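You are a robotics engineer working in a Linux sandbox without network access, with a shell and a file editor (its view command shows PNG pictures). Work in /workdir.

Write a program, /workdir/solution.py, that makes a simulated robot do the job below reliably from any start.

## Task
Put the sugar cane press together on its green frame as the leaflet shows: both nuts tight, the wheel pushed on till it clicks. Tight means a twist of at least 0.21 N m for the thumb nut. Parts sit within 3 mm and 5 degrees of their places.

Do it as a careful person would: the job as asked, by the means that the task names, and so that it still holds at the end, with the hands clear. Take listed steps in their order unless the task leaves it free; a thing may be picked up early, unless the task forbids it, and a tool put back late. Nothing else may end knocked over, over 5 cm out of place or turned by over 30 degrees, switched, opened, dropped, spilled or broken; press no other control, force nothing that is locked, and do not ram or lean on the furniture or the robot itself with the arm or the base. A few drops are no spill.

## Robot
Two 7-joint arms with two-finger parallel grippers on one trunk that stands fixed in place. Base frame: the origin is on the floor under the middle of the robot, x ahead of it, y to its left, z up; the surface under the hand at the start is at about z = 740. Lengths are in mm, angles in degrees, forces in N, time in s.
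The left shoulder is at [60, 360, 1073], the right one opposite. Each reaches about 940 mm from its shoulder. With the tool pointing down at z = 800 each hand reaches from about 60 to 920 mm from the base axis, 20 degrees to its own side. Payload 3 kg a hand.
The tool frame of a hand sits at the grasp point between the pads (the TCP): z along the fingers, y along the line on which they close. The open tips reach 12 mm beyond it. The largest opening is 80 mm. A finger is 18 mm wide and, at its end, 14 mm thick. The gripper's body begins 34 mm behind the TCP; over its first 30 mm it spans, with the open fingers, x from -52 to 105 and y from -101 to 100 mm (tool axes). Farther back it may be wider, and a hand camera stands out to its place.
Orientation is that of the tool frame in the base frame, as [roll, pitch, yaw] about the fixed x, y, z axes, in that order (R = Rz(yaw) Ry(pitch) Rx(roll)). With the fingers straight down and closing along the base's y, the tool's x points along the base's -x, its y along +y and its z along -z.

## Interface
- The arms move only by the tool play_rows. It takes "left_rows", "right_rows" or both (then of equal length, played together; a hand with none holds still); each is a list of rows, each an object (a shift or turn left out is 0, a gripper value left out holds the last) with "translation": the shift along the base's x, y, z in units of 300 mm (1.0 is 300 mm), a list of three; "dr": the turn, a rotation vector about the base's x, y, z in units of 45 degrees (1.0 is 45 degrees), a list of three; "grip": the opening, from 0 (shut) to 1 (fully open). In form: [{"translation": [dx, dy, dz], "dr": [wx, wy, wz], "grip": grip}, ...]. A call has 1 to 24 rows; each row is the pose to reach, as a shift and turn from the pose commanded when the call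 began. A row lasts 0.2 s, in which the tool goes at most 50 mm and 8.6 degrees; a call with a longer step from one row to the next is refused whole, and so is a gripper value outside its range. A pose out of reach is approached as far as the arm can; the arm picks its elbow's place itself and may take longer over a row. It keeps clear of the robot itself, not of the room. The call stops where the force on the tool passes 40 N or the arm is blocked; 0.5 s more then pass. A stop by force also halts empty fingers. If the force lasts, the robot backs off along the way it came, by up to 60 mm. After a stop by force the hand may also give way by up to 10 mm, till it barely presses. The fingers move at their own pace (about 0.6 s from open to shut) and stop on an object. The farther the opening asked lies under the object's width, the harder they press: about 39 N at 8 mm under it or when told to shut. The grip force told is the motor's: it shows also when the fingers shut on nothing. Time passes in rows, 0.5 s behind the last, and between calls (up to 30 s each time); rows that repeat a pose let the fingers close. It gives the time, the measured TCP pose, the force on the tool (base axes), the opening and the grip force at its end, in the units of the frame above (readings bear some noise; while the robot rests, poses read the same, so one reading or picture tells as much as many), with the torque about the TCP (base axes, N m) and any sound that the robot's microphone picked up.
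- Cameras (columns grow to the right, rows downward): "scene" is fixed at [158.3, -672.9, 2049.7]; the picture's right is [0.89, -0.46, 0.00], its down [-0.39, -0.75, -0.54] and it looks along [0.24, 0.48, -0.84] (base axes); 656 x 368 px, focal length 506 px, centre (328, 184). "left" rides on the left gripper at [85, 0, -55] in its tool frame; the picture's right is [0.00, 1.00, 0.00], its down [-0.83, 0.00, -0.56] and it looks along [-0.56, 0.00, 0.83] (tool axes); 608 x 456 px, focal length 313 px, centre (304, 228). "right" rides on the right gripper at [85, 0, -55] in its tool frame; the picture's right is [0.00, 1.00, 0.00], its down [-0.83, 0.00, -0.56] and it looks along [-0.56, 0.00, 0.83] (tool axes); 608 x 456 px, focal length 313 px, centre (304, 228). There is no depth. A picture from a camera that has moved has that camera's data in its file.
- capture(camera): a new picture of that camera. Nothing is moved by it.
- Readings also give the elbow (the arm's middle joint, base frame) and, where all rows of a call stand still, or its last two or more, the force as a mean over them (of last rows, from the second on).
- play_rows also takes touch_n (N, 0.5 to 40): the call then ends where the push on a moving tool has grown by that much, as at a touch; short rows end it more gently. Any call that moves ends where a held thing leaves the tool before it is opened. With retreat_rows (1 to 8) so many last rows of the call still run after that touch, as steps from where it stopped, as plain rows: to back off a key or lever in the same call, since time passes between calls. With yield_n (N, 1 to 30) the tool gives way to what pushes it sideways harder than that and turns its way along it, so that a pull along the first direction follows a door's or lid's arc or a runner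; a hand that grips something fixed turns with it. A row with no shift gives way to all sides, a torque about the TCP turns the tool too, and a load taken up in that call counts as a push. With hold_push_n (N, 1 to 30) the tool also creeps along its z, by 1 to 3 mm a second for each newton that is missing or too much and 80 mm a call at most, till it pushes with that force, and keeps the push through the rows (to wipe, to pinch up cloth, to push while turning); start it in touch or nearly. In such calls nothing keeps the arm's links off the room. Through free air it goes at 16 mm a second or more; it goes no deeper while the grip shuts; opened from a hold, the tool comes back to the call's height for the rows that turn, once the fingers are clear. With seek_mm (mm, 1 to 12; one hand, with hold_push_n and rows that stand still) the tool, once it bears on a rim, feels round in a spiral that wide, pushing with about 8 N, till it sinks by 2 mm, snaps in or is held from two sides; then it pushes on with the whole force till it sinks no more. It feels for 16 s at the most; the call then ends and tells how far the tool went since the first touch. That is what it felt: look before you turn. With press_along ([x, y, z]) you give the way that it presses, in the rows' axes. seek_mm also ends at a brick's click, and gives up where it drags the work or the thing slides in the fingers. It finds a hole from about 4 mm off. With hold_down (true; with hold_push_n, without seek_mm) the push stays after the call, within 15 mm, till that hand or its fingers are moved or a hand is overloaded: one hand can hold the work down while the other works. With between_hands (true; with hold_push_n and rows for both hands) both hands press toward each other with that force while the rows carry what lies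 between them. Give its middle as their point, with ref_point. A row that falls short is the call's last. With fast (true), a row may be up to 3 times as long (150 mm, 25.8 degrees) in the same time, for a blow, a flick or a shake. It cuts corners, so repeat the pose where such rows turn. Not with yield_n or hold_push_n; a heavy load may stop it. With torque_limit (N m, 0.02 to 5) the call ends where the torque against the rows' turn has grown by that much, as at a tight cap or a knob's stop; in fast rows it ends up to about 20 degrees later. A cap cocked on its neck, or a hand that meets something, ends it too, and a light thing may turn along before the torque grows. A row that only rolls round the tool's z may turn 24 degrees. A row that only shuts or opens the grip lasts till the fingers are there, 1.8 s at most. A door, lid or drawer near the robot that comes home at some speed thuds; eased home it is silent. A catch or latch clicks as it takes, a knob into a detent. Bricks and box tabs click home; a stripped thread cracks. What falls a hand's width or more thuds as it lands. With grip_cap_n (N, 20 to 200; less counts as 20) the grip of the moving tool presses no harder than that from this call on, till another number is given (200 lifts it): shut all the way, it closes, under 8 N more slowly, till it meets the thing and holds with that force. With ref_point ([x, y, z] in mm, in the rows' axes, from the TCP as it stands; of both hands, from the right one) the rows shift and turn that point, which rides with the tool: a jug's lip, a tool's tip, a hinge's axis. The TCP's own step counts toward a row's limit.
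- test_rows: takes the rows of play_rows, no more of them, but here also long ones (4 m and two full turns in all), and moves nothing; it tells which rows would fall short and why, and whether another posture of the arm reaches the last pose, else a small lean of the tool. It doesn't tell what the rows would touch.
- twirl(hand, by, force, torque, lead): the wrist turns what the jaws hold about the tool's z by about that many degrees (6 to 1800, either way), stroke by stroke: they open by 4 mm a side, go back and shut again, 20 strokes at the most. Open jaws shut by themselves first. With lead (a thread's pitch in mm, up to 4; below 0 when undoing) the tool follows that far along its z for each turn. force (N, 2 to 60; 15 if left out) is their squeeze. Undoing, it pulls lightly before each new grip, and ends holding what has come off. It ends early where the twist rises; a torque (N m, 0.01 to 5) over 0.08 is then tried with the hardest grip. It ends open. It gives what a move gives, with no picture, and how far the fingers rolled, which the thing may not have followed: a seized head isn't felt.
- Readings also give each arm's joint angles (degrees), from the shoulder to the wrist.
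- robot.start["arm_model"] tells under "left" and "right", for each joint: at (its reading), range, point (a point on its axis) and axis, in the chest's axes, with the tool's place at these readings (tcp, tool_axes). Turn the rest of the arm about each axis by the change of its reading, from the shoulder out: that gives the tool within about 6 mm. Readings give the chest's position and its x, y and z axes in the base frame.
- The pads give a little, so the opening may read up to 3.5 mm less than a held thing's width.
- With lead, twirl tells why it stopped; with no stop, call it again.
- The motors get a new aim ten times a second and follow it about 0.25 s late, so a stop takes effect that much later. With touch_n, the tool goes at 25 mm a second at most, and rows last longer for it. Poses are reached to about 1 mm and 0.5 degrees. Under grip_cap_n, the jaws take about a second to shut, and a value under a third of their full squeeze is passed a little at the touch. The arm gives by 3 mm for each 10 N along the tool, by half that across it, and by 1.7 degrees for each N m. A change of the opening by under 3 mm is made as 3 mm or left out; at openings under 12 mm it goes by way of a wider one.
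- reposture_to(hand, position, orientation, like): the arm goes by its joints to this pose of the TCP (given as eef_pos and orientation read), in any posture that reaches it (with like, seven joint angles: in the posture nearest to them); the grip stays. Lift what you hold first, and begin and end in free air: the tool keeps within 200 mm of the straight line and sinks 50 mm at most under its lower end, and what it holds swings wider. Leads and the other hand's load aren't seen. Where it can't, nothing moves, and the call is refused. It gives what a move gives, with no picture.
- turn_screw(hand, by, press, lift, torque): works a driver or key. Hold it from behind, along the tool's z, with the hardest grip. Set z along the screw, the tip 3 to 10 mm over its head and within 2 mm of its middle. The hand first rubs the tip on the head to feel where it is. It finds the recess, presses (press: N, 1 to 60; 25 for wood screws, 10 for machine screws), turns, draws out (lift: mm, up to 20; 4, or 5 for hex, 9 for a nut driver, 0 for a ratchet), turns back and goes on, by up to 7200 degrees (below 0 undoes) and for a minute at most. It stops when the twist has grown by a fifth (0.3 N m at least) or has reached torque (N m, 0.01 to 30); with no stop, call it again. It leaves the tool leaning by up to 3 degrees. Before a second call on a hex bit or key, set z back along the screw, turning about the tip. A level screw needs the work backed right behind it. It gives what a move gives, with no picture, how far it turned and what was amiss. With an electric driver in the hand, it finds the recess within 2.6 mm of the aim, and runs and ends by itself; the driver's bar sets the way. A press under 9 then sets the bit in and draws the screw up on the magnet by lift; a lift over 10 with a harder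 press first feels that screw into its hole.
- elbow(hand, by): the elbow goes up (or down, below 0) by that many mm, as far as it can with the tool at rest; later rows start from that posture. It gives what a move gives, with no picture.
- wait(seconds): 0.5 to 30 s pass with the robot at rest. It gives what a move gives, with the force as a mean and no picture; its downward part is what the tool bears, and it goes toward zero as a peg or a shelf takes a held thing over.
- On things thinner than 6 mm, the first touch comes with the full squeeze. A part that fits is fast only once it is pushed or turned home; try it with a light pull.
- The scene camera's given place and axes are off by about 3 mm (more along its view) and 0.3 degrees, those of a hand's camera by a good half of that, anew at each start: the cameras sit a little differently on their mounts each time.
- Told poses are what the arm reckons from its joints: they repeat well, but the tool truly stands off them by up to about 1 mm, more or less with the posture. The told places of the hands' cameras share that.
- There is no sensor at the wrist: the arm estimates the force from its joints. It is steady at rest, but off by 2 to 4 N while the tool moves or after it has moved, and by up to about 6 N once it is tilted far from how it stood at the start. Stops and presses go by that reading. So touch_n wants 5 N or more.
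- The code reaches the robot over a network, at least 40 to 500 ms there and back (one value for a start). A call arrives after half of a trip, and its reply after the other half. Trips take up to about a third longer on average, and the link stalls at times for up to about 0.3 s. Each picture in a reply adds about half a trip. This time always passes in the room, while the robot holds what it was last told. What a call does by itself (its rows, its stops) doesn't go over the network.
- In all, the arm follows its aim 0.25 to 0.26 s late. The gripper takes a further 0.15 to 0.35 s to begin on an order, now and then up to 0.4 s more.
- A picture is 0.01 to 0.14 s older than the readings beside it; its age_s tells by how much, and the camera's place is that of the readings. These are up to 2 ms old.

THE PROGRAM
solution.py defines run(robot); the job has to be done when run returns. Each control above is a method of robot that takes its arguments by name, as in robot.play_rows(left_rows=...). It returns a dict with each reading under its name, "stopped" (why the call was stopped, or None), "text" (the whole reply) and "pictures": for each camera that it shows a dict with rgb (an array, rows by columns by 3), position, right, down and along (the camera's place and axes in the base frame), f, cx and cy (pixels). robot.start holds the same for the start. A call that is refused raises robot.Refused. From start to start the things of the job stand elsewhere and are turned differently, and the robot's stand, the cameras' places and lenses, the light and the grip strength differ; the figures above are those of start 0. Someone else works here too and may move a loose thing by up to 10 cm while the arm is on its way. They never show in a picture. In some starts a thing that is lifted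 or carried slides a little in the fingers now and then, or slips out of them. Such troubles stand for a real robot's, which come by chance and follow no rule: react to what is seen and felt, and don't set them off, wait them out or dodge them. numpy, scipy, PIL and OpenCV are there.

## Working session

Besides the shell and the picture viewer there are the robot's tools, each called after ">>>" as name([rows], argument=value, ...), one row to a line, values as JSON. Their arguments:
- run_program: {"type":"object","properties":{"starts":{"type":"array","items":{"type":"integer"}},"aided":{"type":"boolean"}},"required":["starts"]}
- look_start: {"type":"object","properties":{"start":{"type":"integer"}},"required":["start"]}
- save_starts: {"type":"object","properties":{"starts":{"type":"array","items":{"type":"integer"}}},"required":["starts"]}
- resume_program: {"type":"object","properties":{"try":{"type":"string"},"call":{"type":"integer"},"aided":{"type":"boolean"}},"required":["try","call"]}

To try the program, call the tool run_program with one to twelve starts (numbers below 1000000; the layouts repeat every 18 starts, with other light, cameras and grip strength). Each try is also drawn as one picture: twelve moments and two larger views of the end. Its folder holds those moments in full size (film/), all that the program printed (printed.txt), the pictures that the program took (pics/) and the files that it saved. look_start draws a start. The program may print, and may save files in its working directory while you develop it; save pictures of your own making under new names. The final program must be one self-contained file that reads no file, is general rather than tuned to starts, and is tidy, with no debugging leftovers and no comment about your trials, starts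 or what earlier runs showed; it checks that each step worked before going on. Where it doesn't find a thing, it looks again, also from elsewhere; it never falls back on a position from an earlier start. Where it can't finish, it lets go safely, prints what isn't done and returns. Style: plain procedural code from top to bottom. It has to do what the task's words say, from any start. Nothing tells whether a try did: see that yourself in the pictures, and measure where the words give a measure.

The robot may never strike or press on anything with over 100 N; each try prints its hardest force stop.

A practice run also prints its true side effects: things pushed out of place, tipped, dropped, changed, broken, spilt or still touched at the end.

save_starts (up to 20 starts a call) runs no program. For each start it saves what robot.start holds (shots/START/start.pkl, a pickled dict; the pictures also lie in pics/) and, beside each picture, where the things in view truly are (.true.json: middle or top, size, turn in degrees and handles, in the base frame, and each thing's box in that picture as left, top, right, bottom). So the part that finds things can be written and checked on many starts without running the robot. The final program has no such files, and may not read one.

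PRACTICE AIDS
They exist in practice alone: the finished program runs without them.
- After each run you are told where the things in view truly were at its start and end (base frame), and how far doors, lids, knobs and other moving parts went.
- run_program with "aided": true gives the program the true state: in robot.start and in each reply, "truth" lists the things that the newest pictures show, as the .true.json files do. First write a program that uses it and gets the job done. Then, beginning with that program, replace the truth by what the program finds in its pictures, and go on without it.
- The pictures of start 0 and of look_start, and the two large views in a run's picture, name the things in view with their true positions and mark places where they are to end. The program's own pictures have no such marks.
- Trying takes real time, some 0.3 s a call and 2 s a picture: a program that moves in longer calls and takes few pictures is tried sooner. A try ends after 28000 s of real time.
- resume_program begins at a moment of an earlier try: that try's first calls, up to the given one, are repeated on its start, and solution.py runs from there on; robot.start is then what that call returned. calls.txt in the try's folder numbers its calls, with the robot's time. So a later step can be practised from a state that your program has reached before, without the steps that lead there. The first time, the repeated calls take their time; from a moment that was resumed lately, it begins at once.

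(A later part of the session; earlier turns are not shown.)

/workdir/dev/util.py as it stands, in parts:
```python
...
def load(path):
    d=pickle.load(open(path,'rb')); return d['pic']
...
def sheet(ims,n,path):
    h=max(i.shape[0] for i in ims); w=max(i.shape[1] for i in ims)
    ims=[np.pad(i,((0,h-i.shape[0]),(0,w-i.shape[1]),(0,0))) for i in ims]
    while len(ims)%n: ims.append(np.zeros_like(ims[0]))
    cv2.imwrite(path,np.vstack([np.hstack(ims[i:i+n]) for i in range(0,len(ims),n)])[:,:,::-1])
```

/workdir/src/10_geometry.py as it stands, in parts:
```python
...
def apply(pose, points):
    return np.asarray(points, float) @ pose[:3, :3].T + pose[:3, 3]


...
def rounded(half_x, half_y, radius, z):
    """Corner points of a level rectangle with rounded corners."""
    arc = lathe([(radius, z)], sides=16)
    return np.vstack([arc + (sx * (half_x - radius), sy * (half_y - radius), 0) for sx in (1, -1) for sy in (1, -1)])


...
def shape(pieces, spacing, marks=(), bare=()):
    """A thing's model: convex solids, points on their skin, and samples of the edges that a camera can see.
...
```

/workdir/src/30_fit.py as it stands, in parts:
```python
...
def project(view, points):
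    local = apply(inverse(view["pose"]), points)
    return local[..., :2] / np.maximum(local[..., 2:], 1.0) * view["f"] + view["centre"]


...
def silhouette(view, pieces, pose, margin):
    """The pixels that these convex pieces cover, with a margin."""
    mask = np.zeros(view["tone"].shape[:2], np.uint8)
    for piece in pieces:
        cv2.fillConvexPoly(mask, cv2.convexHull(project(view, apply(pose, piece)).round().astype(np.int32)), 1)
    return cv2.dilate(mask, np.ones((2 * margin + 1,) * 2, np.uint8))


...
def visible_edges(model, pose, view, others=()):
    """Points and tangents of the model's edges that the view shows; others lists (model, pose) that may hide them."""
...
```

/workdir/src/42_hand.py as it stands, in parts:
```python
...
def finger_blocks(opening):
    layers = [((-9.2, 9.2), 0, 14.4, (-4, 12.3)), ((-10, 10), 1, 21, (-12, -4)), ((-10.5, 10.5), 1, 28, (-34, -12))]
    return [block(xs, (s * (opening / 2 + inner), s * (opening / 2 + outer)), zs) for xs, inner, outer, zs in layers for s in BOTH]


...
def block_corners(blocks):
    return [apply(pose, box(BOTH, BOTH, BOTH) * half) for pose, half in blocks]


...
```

```bash
cd /workdir && cat src/65_look.py src/70_handle.py src/90_run.py dev/hooks.py dev/build.py dev/sh.py
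```

```text
# ---------------------------------------------------------------- looking at the table

# Things that are told from one another by one search, in the order in which they are looked for.
LOOK_ALIKES = [["leaflet"], ["wheel", "guard"], ["top plate"], ["pan", "strainer"], ["plain roller", "drive roller"],
               ["rest", "stand"], ["bronze bearing", "nut"], ["nylon bearing"]]


def look(cell, arm):
    view = make_view(cell["robot"].capture(camera=arm["hand"])["pictures"][arm["hand"]], arm["opening"], arm["mount_error"])
    arm["now"] = view["tool"]
    LOGLOOK(cell, arm, view)  #dbg
    return view


def look_down(cell, arm, x, y, distance, lean=0.0):
    """A view of this spot of the table, from so far above it, leaning toward the robot; none if the arm can't get there."""
    spot = np.array([x, y, cell["table"]["z"]])
    cameras = [turn(z=yaw) @ turn(y=34.2 - lean - more) @ DOWN @ MOUNT for more in (0, 15, 30) for yaw in (0, 40, -40)]
    tools = np.array([shift(*spot - camera[:3, 3]) @ camera @ shift(z=-distance) @ inverse(MOUNT) for camera in cameras])
    room = room_of(cell, cell["things"])
    postures, costs = postures_for(room, arm, tools)
    costs += np.where(hand_gaps(room, hand_blocks(80), tools, 30) < 25, np.inf, np.arange(len(tools)) / 2)
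    if costs.min() == np.inf:
        return []
    make_way_for(cell, arm)
    travel(cell, arm, postures[costs.argmin()])
    return [look(cell, arm)]


def fit_best(model, poses, views, freedom, reaches, others=(), pivot=None):
    """The best fit from these first guesses; the first of them is favoured a little."""
    model = dict(model, edges=thinned(model["edges"], 1200))
    fits = [fit(model, pose, views, freedom, reaches, others, pivot) for pose in poses]
    return fits[np.argmax([share + 0.03 * (k == 0) for k, (_, share) in enumerate(fits)])]


def neighbours(cell, thing):
    return models_of(other for other in cell["things"] if other is not thing)


def find_again(cell, thing, views):
    """Sets a lying thing's pose by these views. Tells whether it is still there."""
    what = KINDS[thing["kind"]]
    guesses = [shift(*off) @ thing["pose"] for off in (0 * X, 4 * X, -4 * X, 4 * Y, -4 * Y)]
    freedom = np.maximum(lying_freedom(what, 5), (0, 0, 1.5, 0, 0, 0))
    pose, share = fit_best(what["model"], guesses, views, freedom, (8, 5, 3, 2, 1.5), neighbours(cell, thing))
    LOGFIT(cell, "again", thing, pose, share, views[-1])  #dbg
    if share > 0.3:
        thing["pose"] = pose
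    return share > 0.3


def missing(cell, names):
    """The names, each as often as a thing of that kind is not known."""
    return [name for name in sorted(set(names))
            for _ in range(max(PARTS.count(name), 1) - sum(thing["kind"] == name for thing in cell["things"]))]


def take_stock(cell, views, fallen=False):
    """Forgets the loose things that the views show to be gone, and looks in the views for all that isn't known."""
    for thing in loose_things(cell, ["rest", "stand", *PARTS]):
        model, others = KINDS[thing["kind"]]["model"], neighbours(cell, thing)
        clear = [view for view in views if in_plain_sight(model, thing["pose"], view, others)]
        if clear and not find_again(cell, thing, clear):
            forget(cell, thing)
    for group in LOOK_ALIKES:
        if missing(cell, group):
            found = search(missing(cell, group), views, cell["things"], cell["table"], fallen)
            cell["things"] += [dict(thing, seated=False) for thing in found]
            for thing in found: LOGFIT(cell, "found", thing, thing["pose"], thing["merit"], None)  #dbg


def in_plain_sight(model, pose, view, others):
    everywhere = dict(view, f=view["f"] / 20, blind=0 * view["blind"])
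    ahead = apply(inverse(view["pose"]) @ pose, model["middle"])[2] > model["radius"]
    return ahead and len(visible_edges(model, pose, view, others)[0]) > 0.6 * len(visible_edges(model, pose, everywhere)[0])


def loose_things(cell, names):
    held = [id(arm["load"]) for arm in cell["arms"].values()]
    return [thing for thing in cell["things"] if thing["kind"] in names and not thing["seated"] and id(thing) not in held]


def views_of_table(cell, x, y, distance):
    """Views of the table's far and near part on either side, centred so far from the frame."""
    frame, views = cell["frame"]["pose"], []
    for arm in sorted(cell["arms"].values(), key=lambda arm: -np.abs(arm["posture"] - arm["home"]).max()):
        for ahead, lean in ((x + 230, 20), (x, 0)):
            views += look_down(cell, arm, frame[0, 3] + ahead, frame[1, 3] + arm["side"] * y, distance, lean)
    return views


def set_frame(cell, pose):
    cell["frame"]["pose"] = pose
    cell["table"] = dict(z=pose[2, 3], low=pose[:2, 3] + (-265, -603), high=pose[:2, 3] + (445, 605))


def survey(cell):
    """Finds the frame, and then the things on the table about it."""
    for x, y in ((560, 0), (480, -120), (620, 100)):
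        views = look_down(cell, cell["arms"]["right"], x, y, 540, 10)
        found = search(["frame"], views, [], dict(cell["table"], low=(200, -350), high=(900, 350)))
        if found:
            break
    else:
        raise Setback("the green frame is not to be seen")
    cell["frame"] = dict(found[0], seated=True)
    cell["things"] = [cell["frame"]]
    set_frame(cell, found[0]["pose"])
    views += views_of_table(cell, -40, 245, 430)
    set_frame(cell, fit(KINDS["frame"]["model"], found[0]["pose"], views, np.array([8, 8, 8, 0.1, 0.1, 3]))[0])
    take_stock(cell, views)


def look_for(cell, name, attempt):
    """Looks over the table for a part that is not where it was, from other places at each attempt."""
    x, y, distance = ((-40, 245, 430), (-110, 120, 340), (-80, 380, 360), (20, 60, 380))[attempt % 4]
    take_stock(cell, views_of_table(cell, x, y, distance), fallen=True)
    if missing(cell, [name]):
        print(f"The {name} is not to be seen from here.")


# ---------------------------------------------------------------- picking parts up and fitting them

def see_load(cell, arm, view):
    """Measures how the part sits in the fingers. If the picture doesn't show it there, it is lost."""
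    thing, tool = arm["load"], view["tool"]
    model, freedom = KINDS[thing["kind"]]["model"], np.array([3, 0.4, 3, 1, 4, 1])
    near = [np.eye(4), shift(x=2), shift(x=-2), shift(z=3), turn(y=4), turn(y=-4)]
    far = [shift(x, 0, z) @ turn(y=a) for x, z, a in box((-5, 0, 5), (-4, 2, 8), (-14, -7, 0, 7, 14))]
    pose, share = fit_best(model, [tool @ off @ arm["hold"] for off in near], [view], freedom, (10, 7, 4, 3, 2), pivot=tool)
    if share < max(0.3, 0.8 * arm["share"]):
        pose, share = fit_best(model, [pose] + [tool @ off @ arm["hold"] for off in far], [view], freedom, (10, 7, 4, 3, 2), pivot=tool)
    LOGFIT(cell, "hold", thing, pose, share, view, arm)  #dbg
    if share < 0.15:
        lose_load(cell, arm)
    arm.update(hold=inverse(tool) @ pose, share=share)
    thing["pose"] = pose


def see_frame(cell, view, spot):
    """How the frame appears shifted in this view, near this spot: that takes out the errors of the arm and its camera."""
    frame = cell["frame"]
    pose, share = fit(KINDS["frame"]["model"], frame["pose"], [view], np.array([2, 2, 1.5, 0.25, 0.25, 0.3]), (8, 5, 3, 2, 1.5),
                      neighbours(cell, frame), shift(*spot))
    LOGFRAME(cell, pose, share, view, spot)  #dbg
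    return pose @ inverse(frame["pose"]) if share > 0.15 else np.eye(4)


def close_on(cell, arm, thing, grip):
    set_jaws(cell, arm, 0)
    if not -4.5 < arm["opening"] - grip["width"] < 3:
        set_jaws(cell, arm, grip["openings"][0][0])
        slide(cell, arm, arm["now"] @ shift(z=-50))
        raise Setback(f"the fingers missed the {thing['kind']}")
    arm.update(load=thing, width=arm["opening"], hold=inverse(grip["pose"]), share=0)


def let_go(cell, arm, opening, back):
    arm["load"] = None
    set_jaws(cell, arm, opening)
    slide(cell, arm, arm["now"] @ shift(z=-back))


def pick_up(cell, station):
    arm, thing = station["arm"], station["thing"]
    planned, views = thing["pose"], []
    on_part = inverse(planned) @ station["tool"]
    make_way_for(cell, arm)
    set_jaws(cell, arm, station["opening"])
    travel(cell, arm, station["backed"])
    for back in (32, 0):
        views.append(look(cell, arm))
        if not find_again(cell, thing, views):
            forget(cell, thing)
            raise Setback(f"the {thing['kind']} is not where it was")
        if max(apart(planned, thing["pose"])) > 12:
            raise Setback(f"the {thing['kind']} has shifted")
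        creep(cell, arm, thing["pose"] @ on_part @ shift(z=-back))
    close_on(cell, arm, thing, station["grip"])
    slide(cell, arm, shift(*LIFT) @ arm["now"], 10)
    see_load(cell, arm, look(cell, arm))


def hand_over(cell, plan):
    giver, taker, meeting = plan["pick"]["arm"], plan["put"]["arm"], plan["meeting"]
    thing, grip = giver["load"], plan["put"]["grip"]
    set_jaws(cell, taker, grip["openings"][0][0])
    travel(cell, giver, meeting["give"])
    travel(cell, taker, meeting["backed"])
    see_load(cell, giver, look(cell, giver))
    goal = thing["pose"] @ plan["pick"]["grip"]["pose"] @ meeting["between"]
    look(cell, taker)
    for back in (45, 0):
        creep(cell, taker, goal @ shift(z=-back))
    close_on(cell, taker, thing, grip)
    let_go(cell, giver, plan["pick"]["opening"], 70)
    see_load(cell, taker, look(cell, taker))
    make_way_for(cell, taker)


def put_aside(cell, station):
    arm, place = station["arm"], station["place"] @ station["same"]
    thing = arm["load"]
    travel(cell, arm, station["lifted"])
    see_load(cell, arm, look(cell, arm))
    creep(cell, arm, shift(z=10) @ place @ inverse(arm["hold"]))
    slide(cell, arm, shift(z=-2) @ place @ inverse(arm["hold"]), 1.2, touch_n=5)
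    thing["pose"] = place
    let_go(cell, arm, station["opening"], station["back"])
    if not find_again(cell, thing, [look(cell, arm)]):
        forget(cell, thing)


def line_up(cell, arm, place, offset):
    """Brings the held part to this offset from its place, by the camera. Gives the tool pose that will have it in its place."""
    for _ in range(4):
        view = look(cell, arm)
        see_load(cell, arm, view)
        home = see_frame(cell, view, place[:3, 3] + offset / 2) @ place @ inverse(arm["hold"])
        off, askew = apart(shift(*offset) @ home, arm["now"])
        if off < 0.35 and askew < 0.35:
            break
        creep(cell, arm, shift(*offset) @ home)
        if off < 1 and askew < 1:
            break
    return home


def fit_in(cell, station, seat):
    """Brings the held part into its seat, lets go of it and checks that it sits there."""
    arm, place, seat = station["arm"], station["place"] @ station["same"], cell["frame"]["pose"] @ seat
    thing, out = arm["load"], seat[:3, 2]
    stops = [seat[:3, :3] @ stop for stop in KINDS[thing["kind"]]["stops"]]
    travel(cell, arm, station["lifted"])
    home = line_up(cell, arm, place, stops[0])
    creep(cell, arm, shift(*stops[1]) @ home)
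    home = line_up(cell, arm, place, stops[1])
    CHECKPOINT(cell, locals())  #dbg
    slide(cell, arm, shift(*-0.7 * out) @ home, 3, touch_n=7)
    short = (arm["now"] - home)[:3, 3] @ out
    LOG("short", short)  #dbg
    if thing["kind"] == "nut":
        return STOP(cell)  #dbg
    let_go(cell, arm, station["opening"], 50)
    check_seat(cell, arm, thing, seat, seat @ station["same"])


def check_seat(cell, arm, thing, seat, wanted):
    view = look(cell, arm)
    thing["pose"] = wanted
    drift = see_frame(cell, view, seat[:3, 3])
    guesses = [shift(*height * seat[:3, 2]) @ drift @ wanted for height in (0, 4, 9, 16)]
    pose, share = fit_best(KINDS[thing["kind"]]["model"], guesses, [view], np.array([2, 2, 2, 2, 2, 2]), (6, 4, 3, 2, 1.5), neighbours(cell, thing))
    LOGFIT(cell, "seat", thing, pose, share, view)  #dbg
    off, askew = apart(drift @ wanted, pose)
    LOG("seat off", off, askew, (inverse(drift @ wanted) @ pose)[:3, 3])  #dbg
    thing["seated"] = True


# ---------------------------------------------------------------- the job

def set_up(robot):
    start = robot.start
    cell = dict(robot=robot, arms={}, things=[], table=dict(z=740.0, low=(200, -520), high=(900, 520)))
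    for hand, (x, y) in zip(HANDS, ((350, 480), (380, -330))):
        arm = cell["arms"][hand] = read_arm(start, hand)
        arm.update(posture=np.array(start[hand + "_joint angles"]), opening=start[hand + "_gripper_width"], now=told_pose(start, hand),
                   load=None, mount_error=find_mount_error([start["pictures"][hand]]))
        arm["home"] = solve_arm(arm, (shift(x, y, 1130) @ DOWN)[None], arm["posture"][None])[0][0]
    return cell


def carry_out(cell, plan, seat=None):
    LOGPLAN(cell, plan)  #dbg
    pick_up(cell, plan["pick"])
    if "meeting" in plan:
        hand_over(cell, plan)
    if "aside" in plan:
        put_aside(cell, plan["put"])
    else:
        fit_in(cell, plan["put"], seat)


def run(robot):
    cell = set_up(robot)
    survey(cell)
    bad = [thing for thing in loose_things(cell, PARTS) if lies_badly(cell, thing)]
    for name, seat in STEPS:
        for thing in list(bad):
            plan = park_plan(cell, thing)
            if plan:
                bad = [other for other in bad if other is not thing]
                carry_out(cell, plan)
        carry_out(cell, seat_plan(cell, loose_things(cell, [name]), seat), seat)


# ---- dev hooks
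import pickle, time, traceback, os, re
np.set_printoptions(suppress=True,precision=1,linewidth=200)
DEV=dict(truth={},n=0,calls=0,t0=time.process_time(),time=0)
NAMES={'juice pan':'pan','strainer':'strainer','plain roller':'plain roller','drive roller':'drive roller','bronze bearing':'bronze bearing','nylon bearing':'nylon bearing','finger guard':'guard','top plate':'top plate','thumb nut':'nut','hand wheel':'wheel','roller rest':'rest','guard stand':'stand','leaflet':'leaflet'}
def LOG(*a): print(f"[{DEV['calls']} {DEV['time']:.0f}s]",*[round(float(x),2) if isinstance(x,(float,np.floating)) else x for x in a])
def LOGCALL(cell,arm,control,arguments,r):
    DEV['time']=r['time_s']; h=arm['hand']
    snd=[l for l in r['text'].split('\n') if 'sound' in l.lower() or 'heard' in l.lower()]
    extra={k:v for k,v in arguments.items() if not k.endswith('_rows') and k not in('position','orientation','like','hand')}
    if r['stopped'] or snd or control not in('play_rows','reposture_to') or 'hold_push_n' in extra:
        LOG(' !',control,h,extra,r['stopped'],snd,'F',r[h+'_force'],'w',r[h+'_gripper_width'], r['text'].split('\n')[0][:400] if control=='twirl' or 'hold_push_n' in extra else '')
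    elif VERBOSE: LOG('  ',control,h,extra,r[h+'_eef_pos'],'F',r[h+'_force'],'w',r[h+'_gripper_width'],np.round(r[h+'_joint angles']))
def LOGLOOK(cell,arm,view): view['id']=DEV['calls']
def truth_of(thing,pose):
    mid=apply(pose,KINDS[thing['kind']]['model']['middle'])
    c=[t for t in DEV.get('now',[]) if NAMES.get(t['name'])==thing['kind']]
    if not c: return ''
    t=min(c,key=lambda t:np.linalg.norm(mid-t['centre'])); return f"true{np.array(t['centre'])-mid} tilt{t['tilt']}"
def draw(view,items,name):
    im=cv2.resize((255*(view['rgb']/255.)**.7).astype(np.uint8),None,fx=1.5,fy=1.5,interpolation=cv2.INTER_CUBIC)
    for (m,T,others),col in zip(items,[(255,0,255),(0,255,255)]):
        for u,v in (project(view,apply(T,visible_edges(m,T,view,others)[0]))+.5)*1.5-.5: cv2.circle(im,(int(round(u)),int(round(v))),1,col,-1)
    cv2.imwrite(name,im[::-1,::-1,::-1],[cv2.IMWRITE_JPEG_QUALITY,85])
def LOGFIT(cell,tag,thing,pose,share,view,arm=None):
    if tag=='found': return LOG(tag,thing['kind'],pose[:3,3],share)
    if arm: d=inverse(view['tool'])@pose@inverse(arm['hold']); d=np.r_[d[:3,3],turn_vector(d)]
    else: d=np.r_[pose[:3,3]-thing['pose'][:3,3],turn_vector(pose@inverse(thing['pose']))]
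    LOG(' ',tag,thing['kind'],d,share,truth_of(thing,pose))
    view.setdefault('items',[]).insert(0,(KINDS[thing['kind']]['model'],pose,[] if arm else neighbours(cell,thing)))
    draw(view,view['items'],f"v{view['id']:03d}.jpg")
    if arm: pickle.dump(dict(view={k:view[k] for k in('tool','pose','f','centre','rgb')},opening=arm['opening'],kind=thing['kind'],hold=arm['hold'],pose=pose,things=[dict(t) for t in cell['things']]),open(f"h{view['id']:03d}.pkl",'wb')) if SAVE else None
def LOGFRAME(cell,pose,share,view,spot):
    d=pose@inverse(cell['frame']['pose']); LOG('   frame',apply(d,spot)-spot,turn_vector(d).round(2),share)
    view.setdefault('items',[]).append((KINDS['frame']['model'],pose,neighbours(cell,cell['frame']))); draw(view,view['items'],f"v{view['id']:03d}.jpg")
def desc(s): return f"{s['arm']['hand'][0]}#{s['number']} c{s['cost']:.1f} o{s['opening']-s['grip']['width']:.0f} b{s['back']} t{np.degrees(np.arccos(-s['tool'][2,2].clip(-1,1))):.0f}"
def LOGPLAN(cell,p): LOG('PLAN',p['pick']['thing']['kind'],desc(p['pick']),'HAND' if 'meeting' in p else 'ASIDE' if 'aside' in p else '>',desc(p['put']),f"cpu{time.process_time()-DEV['t0']:.0f}")
def CHECKPOINT(cell,loc):
    pickle.dump(dict(cell={k:v for k,v in cell.items() if k!='robot'},loc={k:v for k,v in loc.items() if k!='cell'}),open(f"c{DEV['calls']:03d}.pkl",'wb')); LOG('checkpoint')
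class Stop(BaseException): pass
def STOP(cell): raise Stop()
class Spy:
    def __init__(s,robot): s.r=robot; s.start=robot.start; s.Refused=robot.Refused
    def __getattr__(s,name):
        def call(**kw):
            try: r=getattr(s.r,name)(**kw)
            except s.Refused as e: LOG(' ! refused',name,str(e)[:200]); raise
            DEV['calls']+=1
            if name=='capture' and 'truth' in r: DEV['now']=r['truth']
            return r
        return call
VERBOSE=False; SAVE=True
_run=run
def run(robot):
    try: _run(Spy(robot))
    except Stop: pass
    except Exception: traceback.print_exc(file=__import__('sys').stdout)
    LOG('END cpu',time.process_time()-DEV['t0'])
import sys,glob
src=''.join(open(f).read() for f in sorted(glob.glob('/workdir/src/*.py')))
if sys.argv[1:]==['final']: src=''.join(l for l in src.splitlines(True) if not l.rstrip().endswith('#dbg'))
else:
    src+=open('/workdir/dev/hooks.py').read()
    for extra in sys.argv[1:]: src+='\n'+(open(extra).read() if extra.endswith('.py') else extra)+'\n'
compile(src,'solution.py','exec'); open('/workdir/solution.py','w').write(src); print(len(src.splitlines()),'lines')
import sys,glob,cv2,numpy as np
sys.path.insert(0,'/workdir/dev')
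from util import sheet
d=glob.glob(f'/workdir/runs/{sys.argv[1]}*')[0]; n=int(sys.argv[2]); sc=float(sys.argv[3])
ims=[]
for k in sys.argv[4:]:
    im=cv2.resize(cv2.imread(f'{d}/v{int(k):03d}.jpg')[:,:,::-1],None,fx=sc,fy=sc,interpolation=cv2.INTER_AREA).copy(); cv2.putText(im,k,(5,18),0,.6,(255,255,0),2); ims.append(im)
sheet(ims,n,'/tmp/a.png')
```

```bash
cd /workdir && cat runs/010_start8/printed.txt | tail -40 && python dev/sh.py 010 3 0.7 21 25 27 29 31 && ls runs/010_start8 runs/010_start8/*/ | head -80
```

```text
[16 60s]    play_rows left {'touch_n': 7.0} [498.7, 197.2, 792.2] F [1.3, 0.0, -0.5] w 15.6 [ 12.  20.   7. 142.  -7.  17.  26.]
[17 60s]   again pan [ 0.1  0.2 -0.5  0.1  0.2 -0. ] 0.79 true[ 1.1 -0.7  1.3] tilt0
[18 64s]    play_rows left {'touch_n': 7.0} [498.3, 196.8, 759.6] F [3.3, 0.1, 0.1] w 15.6 [ 14.  26.   5. 141.  -8.  13.  27.]
[19 65s]    play_rows left {} [498.2, 197.3, 759.6] F [2.8, -0.4, 0.1] w 3.1 [ 14.  26.   5. 141.  -9.  14.  28.]
[20 67s]    play_rows left {} [498.6, 197.2, 819.3] F [2.0, 0.2, -3.0] w 3.1 [ 11.  16.   8. 143.  -5.  21.  25.]
[21 67s]   hold pan [ 0.4 -0.   0.7 -0.6  1.6 -0.7] 0.68 true[2.4 0.5 1.4] tilt0
[22 70s]    reposture_to left {} [498.8, 197.7, 999.9] F [2.8, -1.0, -1.7] w 3.1 [ 11.  -8.   9. 139.   2.  49.  19.]
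[23 72s]    reposture_to left {} [505.1, -10.9, 1027.2] F [0.5, 1.4, -0.6] w 3.1 [ 21.   8.  19. 115.  -3.  58. -48.]
[24 74s]    reposture_to left {} [505.8, -10.8, 947.8] F [2.7, 0.3, 1.0] w 3.1 [ 25.  15.  15. 119.  -5.  47. -46.]
[25 74s]   hold pan [ 0.1 -0.   0.4 -0.   0.8  0.1] 0.72 true[ 1.5 -1.5  1.9] tilt0
[25 74s]    frame [-1.1  0.8 -1.3] [-0.1  0.1 -0.4] 0.65
[26 76s]    play_rows left {'touch_n': 7.0} [505.7, -10.5, 947.1] F [0.7, 0.5, 0.3] w 3.1 [ 23.  14.  16. 120.  -2.  45. -50.]
[27 76s]   hold pan [-0.6  0.   0.2  0.2 -1.3 -0.2] 0.76 true[ 1.4 -0.9  2.4] tilt3
[27 76s]    frame [-0.5  0.9 -1.5] [-0.   0.1 -0.4] 0.62
[28 77s]    play_rows left {'touch_n': 7.0} [504.9, -10.5, 946.9] F [1.0, 0.9, -1.7] w 3.1 [ 24.  14.  16. 120.  -4.  46. -49.]
[29 77s]   hold pan [ -5.9  -0.1  -4.5   0.  -12.7   0.1] 0.72 true[ 1.6  6.6 -2.9] tilt1
[29 77s]    frame [-0.6  0.8 -1. ] [ 0.   0.3 -0.4] 0.57
[30 80s]    play_rows left {'touch_n': 7.0} [505.7, -2.8, 945.0] F [1.1, -1.0, -1.4] w 3.1 [ 28.  18.  14. 114. -14.  58. -40.]
[31 80s]   hold pan [0.  0.1 0.1 0.1 0.1 0. ] 0.68 true[ 1.   6.5 -1.2] tilt11
[31 80s]    frame [-1.1  0.8 -0.9] [ 0.  -0.  -0.3] 0.64
[32 81s]    play_rows left {'touch_n': 7.0} [505.4, -3.0, 944.5] F [0.9, -0.8, -1.2] w 3.1 [ 28.  18.  14. 114. -15.  58. -40.]
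[33 84s]  ! play_rows left {'touch_n': 7.0} stopped in row 8 (left hand): the force on the tool changed by as much as was asked; the commanded pose now lies on the row's line, as far along as the tool got [] F [0.9, -1.5, -2.2] w 3.1 
[34 86s]    play_rows left {} [504.5, -2.6, 945.2] F [0.3, 0.0, -1.7] w 3.1 [ 28.  18.  14. 114. -14.  58. -40.]
Traceback (most recent call last):
  File "solution.py", line 1445, in run
    try: _run(Spy(robot))
         ~~~~^^^^^^^^^^^^
  File "solution.py", line 1388, in run
    carry_out(cell, seat_plan(cell, loose_things(cell, [name]), seat), seat)
    ~~~~~~~~~^^^^^^^^^^^^^^^^^^^^^^^^^^^^^^^^^^^^^^^^^^^^^^^^^^^^^^^^^^^^^^^
  File "solution.py", line 1375, in carry_out
    fit_in(cell, plan["put"], seat)
    ~~~~~~^^^^^^^^^^^^^^^^^^^^^^^^^
  File "solution.py", line 1330, in fit_in
    creep(cell, arm, shift(*stops[1]) @ home)
    ~~~~~^^^^^^^^^^^^^^^^^^^^^^^^^^^^^^^^^^^^
  File "solution.py", line 1055, in creep
    raise Setback("the hand touched something on its way")
<run_path>.Setback: the hand touched something on its way
[34 86s] END cpu 55.42
runs/010_start8:
calls.txt
film
film.png
h021.pkl
h025.pkl
h027.pkl
h029.pkl
h031.pkl
pics
printed.txt
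solution.py
v015.jpg
v017.jpg
v021.jpg
v025.jpg
v027.jpg
v029.jpg
v031.jpg

runs/010_start8/film/:
00_0s.png
01_6s.png
02_11s.png
03_18s.png
04_52s.png
05_60s.png
06_60s.png
07_67s.png
08_72s.png
09_77s.png
10_84s.png
11_86s.png

runs/010_start8/pics/:
000_left.json
000_left.png
000_right.json
000_right.png
000_scene.json
000_scene.png
004_right.json
004_right.png
006_right.json
006_right.png
008_right.json
008_right.png
013_left.json
013_left.png
015_left.json
015_left.png
019_left.json
019_left.png
022_left.json
022_left.png
027_left.json
027_left.png
032_left.json
032_left.png
034_left.json
034_left.png
036_left.json
036_left.png
039_left.json
039_left.png
```

View /tmp/a.png

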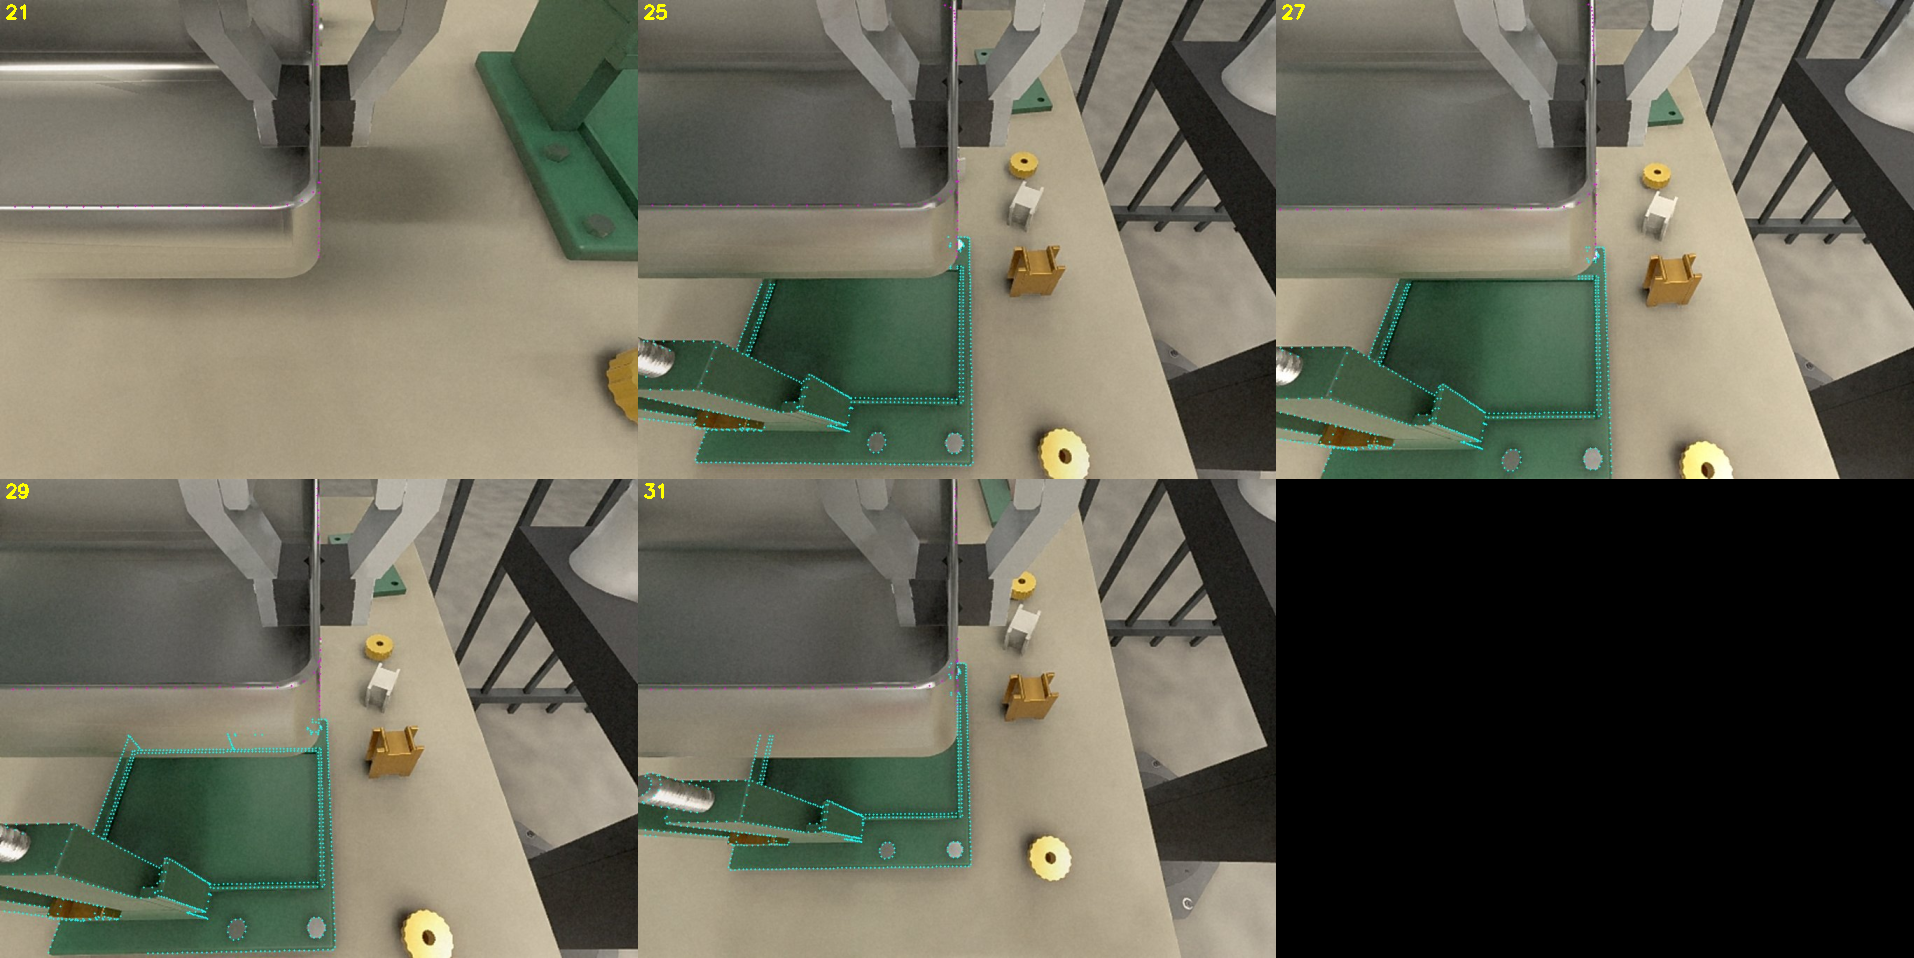

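```bash
cd /workdir && cat dev/dv2.py && cat dev/util.py | head -40 && cat > dev/t_hold.py <<'EOF'
import sys,pickle,glob
sys.path.insert(0,'/workdir/dev')
from dv2 import *
def load_h(run,n):
    d=pickle.load(open(glob.glob(f'/workdir/runs/{run}*/h{n:03d}.pkl')[0],'rb')); v=d['view']
    v['tone']=cv2.GaussianBlur((255*(v['rgb']/255)**0.7).astype(np.float32),(0,0),0.6)
    v['blind']=silhouette(v,block_corners(finger_blocks(d['opening'])),v['tool'],2)
    return d
def ov(view,items,sc=2,crop=None):
    im=cv2.resize((255*(view['rgb']/255.)**.7).astype(np.uint8),None,fx=sc,fy=sc,interpolation=cv2.INTER_CUBIC)
    for (m,T),col in zip(items,[(255,0,255),(0,255,255),(255,255,0)]):
        for u,v in (project(view,apply(T,visible_edges(m,T,view)[0]))+.5)*sc-.5: cv2.circle(im,(int(round(u)),int(round(v))),1,col,-1)
    return im[::-1,::-1].copy()
EOF
cat > /tmp/t.py <<'EOF'
import sys; sys.path.insert(0,'/workdir/dev')
from t_hold import *
from util import sheet
d=load_h('010',21); v=d['view']
def pan(r,hx=74.0,hy=47.9):
    prof=[(r*(1-np.sin(a)),r*(1-np.cos(a))) for a in np.radians([0,30,60,90])]
    pts=np.vstack([rounded(hx-i,hy-i,max(7.5-i,1),z) for i,z in prof]+[rounded(hx,hy,7.5,30)])
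    return shape([pts],3)
ims=[ov(v,[(pan(r),v['tool']@d['hold'])],2)[150:620,0:760] for r in (2,6)]
d=load_h('010',25); v2=d['view']
ims+=[ov(v2,[(pan(r),v2['tool']@load_h('010',21)['hold'])],2)[150:620,0:760] for r in (2,6)]
sheet(ims,2,'/tmp/a.png')
EOF
python /tmp/t.py
```

```text
import sys,glob,pickle,json,time,os
os.environ['OMP_NUM_THREADS']='1'; os.environ['OPENBLAS_NUM_THREADS']='1'
sys.path.insert(0,'/workdir/dev')
exec(open('/workdir/dev/dv.py').read())
for f in sorted(glob.glob('/workdir/src/*.py')): exec(compile(open(f).read(),f,'exec'))
exec(open('/workdir/dev/truth.py').read())
np.set_printoptions(suppress=True,precision=1,linewidth=170)
def cmp_truth(thing,truth):
    c=[t for t in truth if NAMES.get(t['name'])==thing['kind']]
    if not c: return None
    m=KINDS[thing['kind']]['model']; best=None
    for t in c:
        if thing['kind']=='guard':
            pts=apply(thing['pose'],m['corners']); mid=apply(thing['pose'],m['middle']); e=(np.linalg.norm(mid-t['centre']),abs(np.degrees(np.arccos(np.clip(thing['pose'][2,2],-1,1)))-t['tilt']) if t['tilt']<90 else abs(np.degrees(np.arccos(abs(thing['pose'][2,2])))-90))
            e=(e[0],min(e[1],abs(np.degrees(np.arccos(np.clip(-thing['pose'][2,2],-1,1)))-t['tilt'])))
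        else: e=min((apart(thing['pose']@s,true_pose(t)) for s in KINDS[thing['kind']]['alike']),key=lambda a:a[0]+a[1])
        if thing['kind']=='nut': e=(e[0],0)
        if best is None or e[0]<best[0]: best=e
    return best
import numpy as np, cv2, pickle, json
def load(path):
    d=pickle.load(open(path,'rb')); return d['pic']
def proj(pic,P):
    d=np.asarray(P,float)-pic['position']
    z=d@pic['along']
    return np.stack([pic['cx']+pic['f']*(d@pic['right'])/z,pic['cy']+pic['f']*(d@pic['down'])/z],-1)
def ray(pic,u,v):
    return pic['along']+pic['right']*(u-pic['cx'])/pic['f']+pic['down']*(v-pic['cy'])/pic['f']
def onz(pic,u,v,z):
    r=ray(pic,u,v); return pic['position']+r*(z-pic['position'][2])/r[2]
def plane_view(pic,o,ex,ey,xr,yr,s,grid=10):
    xs=np.arange(xr[0],xr[1],1/s); ys=np.arange(yr[1],yr[0],-1/s)
    X,Y=np.meshgrid(xs,ys)
    P=np.asarray(o,float)+X[...,None]*np.asarray(ex,float)+Y[...,None]*np.asarray(ey,float)
    uv=(proj(pic,P)-0.5).astype(np.float32)
    im=cv2.remap(pic['rgb'],uv[...,0],uv[...,1],cv2.INTER_CUBIC)
    if grid:
        ov=im.copy()
        for g in range(int(np.ceil(xr[0]/grid))*grid,int(xr[1]),grid):
            u=int(round((g-xr[0])*s)); cv2.line(ov,(u,0),(u,im.shape[0]),(255,255,0),1)
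        for g in range(int(np.ceil(yr[0]/grid))*grid,int(yr[1]),grid):
            v=int(round((yr[1]-g)*s)); cv2.line(ov,(0,v),(im.shape[1],v),(255,255,0),1)
        im=cv2.addWeighted(ov,0.25,im,0.75,0)
        for g in range(int(np.ceil(xr[0]/grid/2))*grid*2,int(xr[1]),grid*2):
            cv2.putText(im,str(g),(int((g-xr[0])*s)-8,12),0,0.4,(0,255,255),1)
        for g in range(int(np.ceil(yr[0]/grid/2))*grid*2,int(yr[1]),grid*2):
            cv2.putText(im,str(g),(0,int((yr[1]-g)*s)+4),0,0.4,(0,255,255),1)
    return im
def sheet(ims,n,path):
    h=max(i.shape[0] for i in ims); w=max(i.shape[1] for i in ims)
    ims=[np.pad(i,((0,h-i.shape[0]),(0,w-i.shape[1]),(0,0))) for i in ims]
    while len(ims)%n: ims.append(np.zeros_like(ims[0]))
    cv2.imwrite(path,np.vstack([np.hstack(ims[i:i+n]) for i in range(0,len(ims),n)])[:,:,::-1])
```

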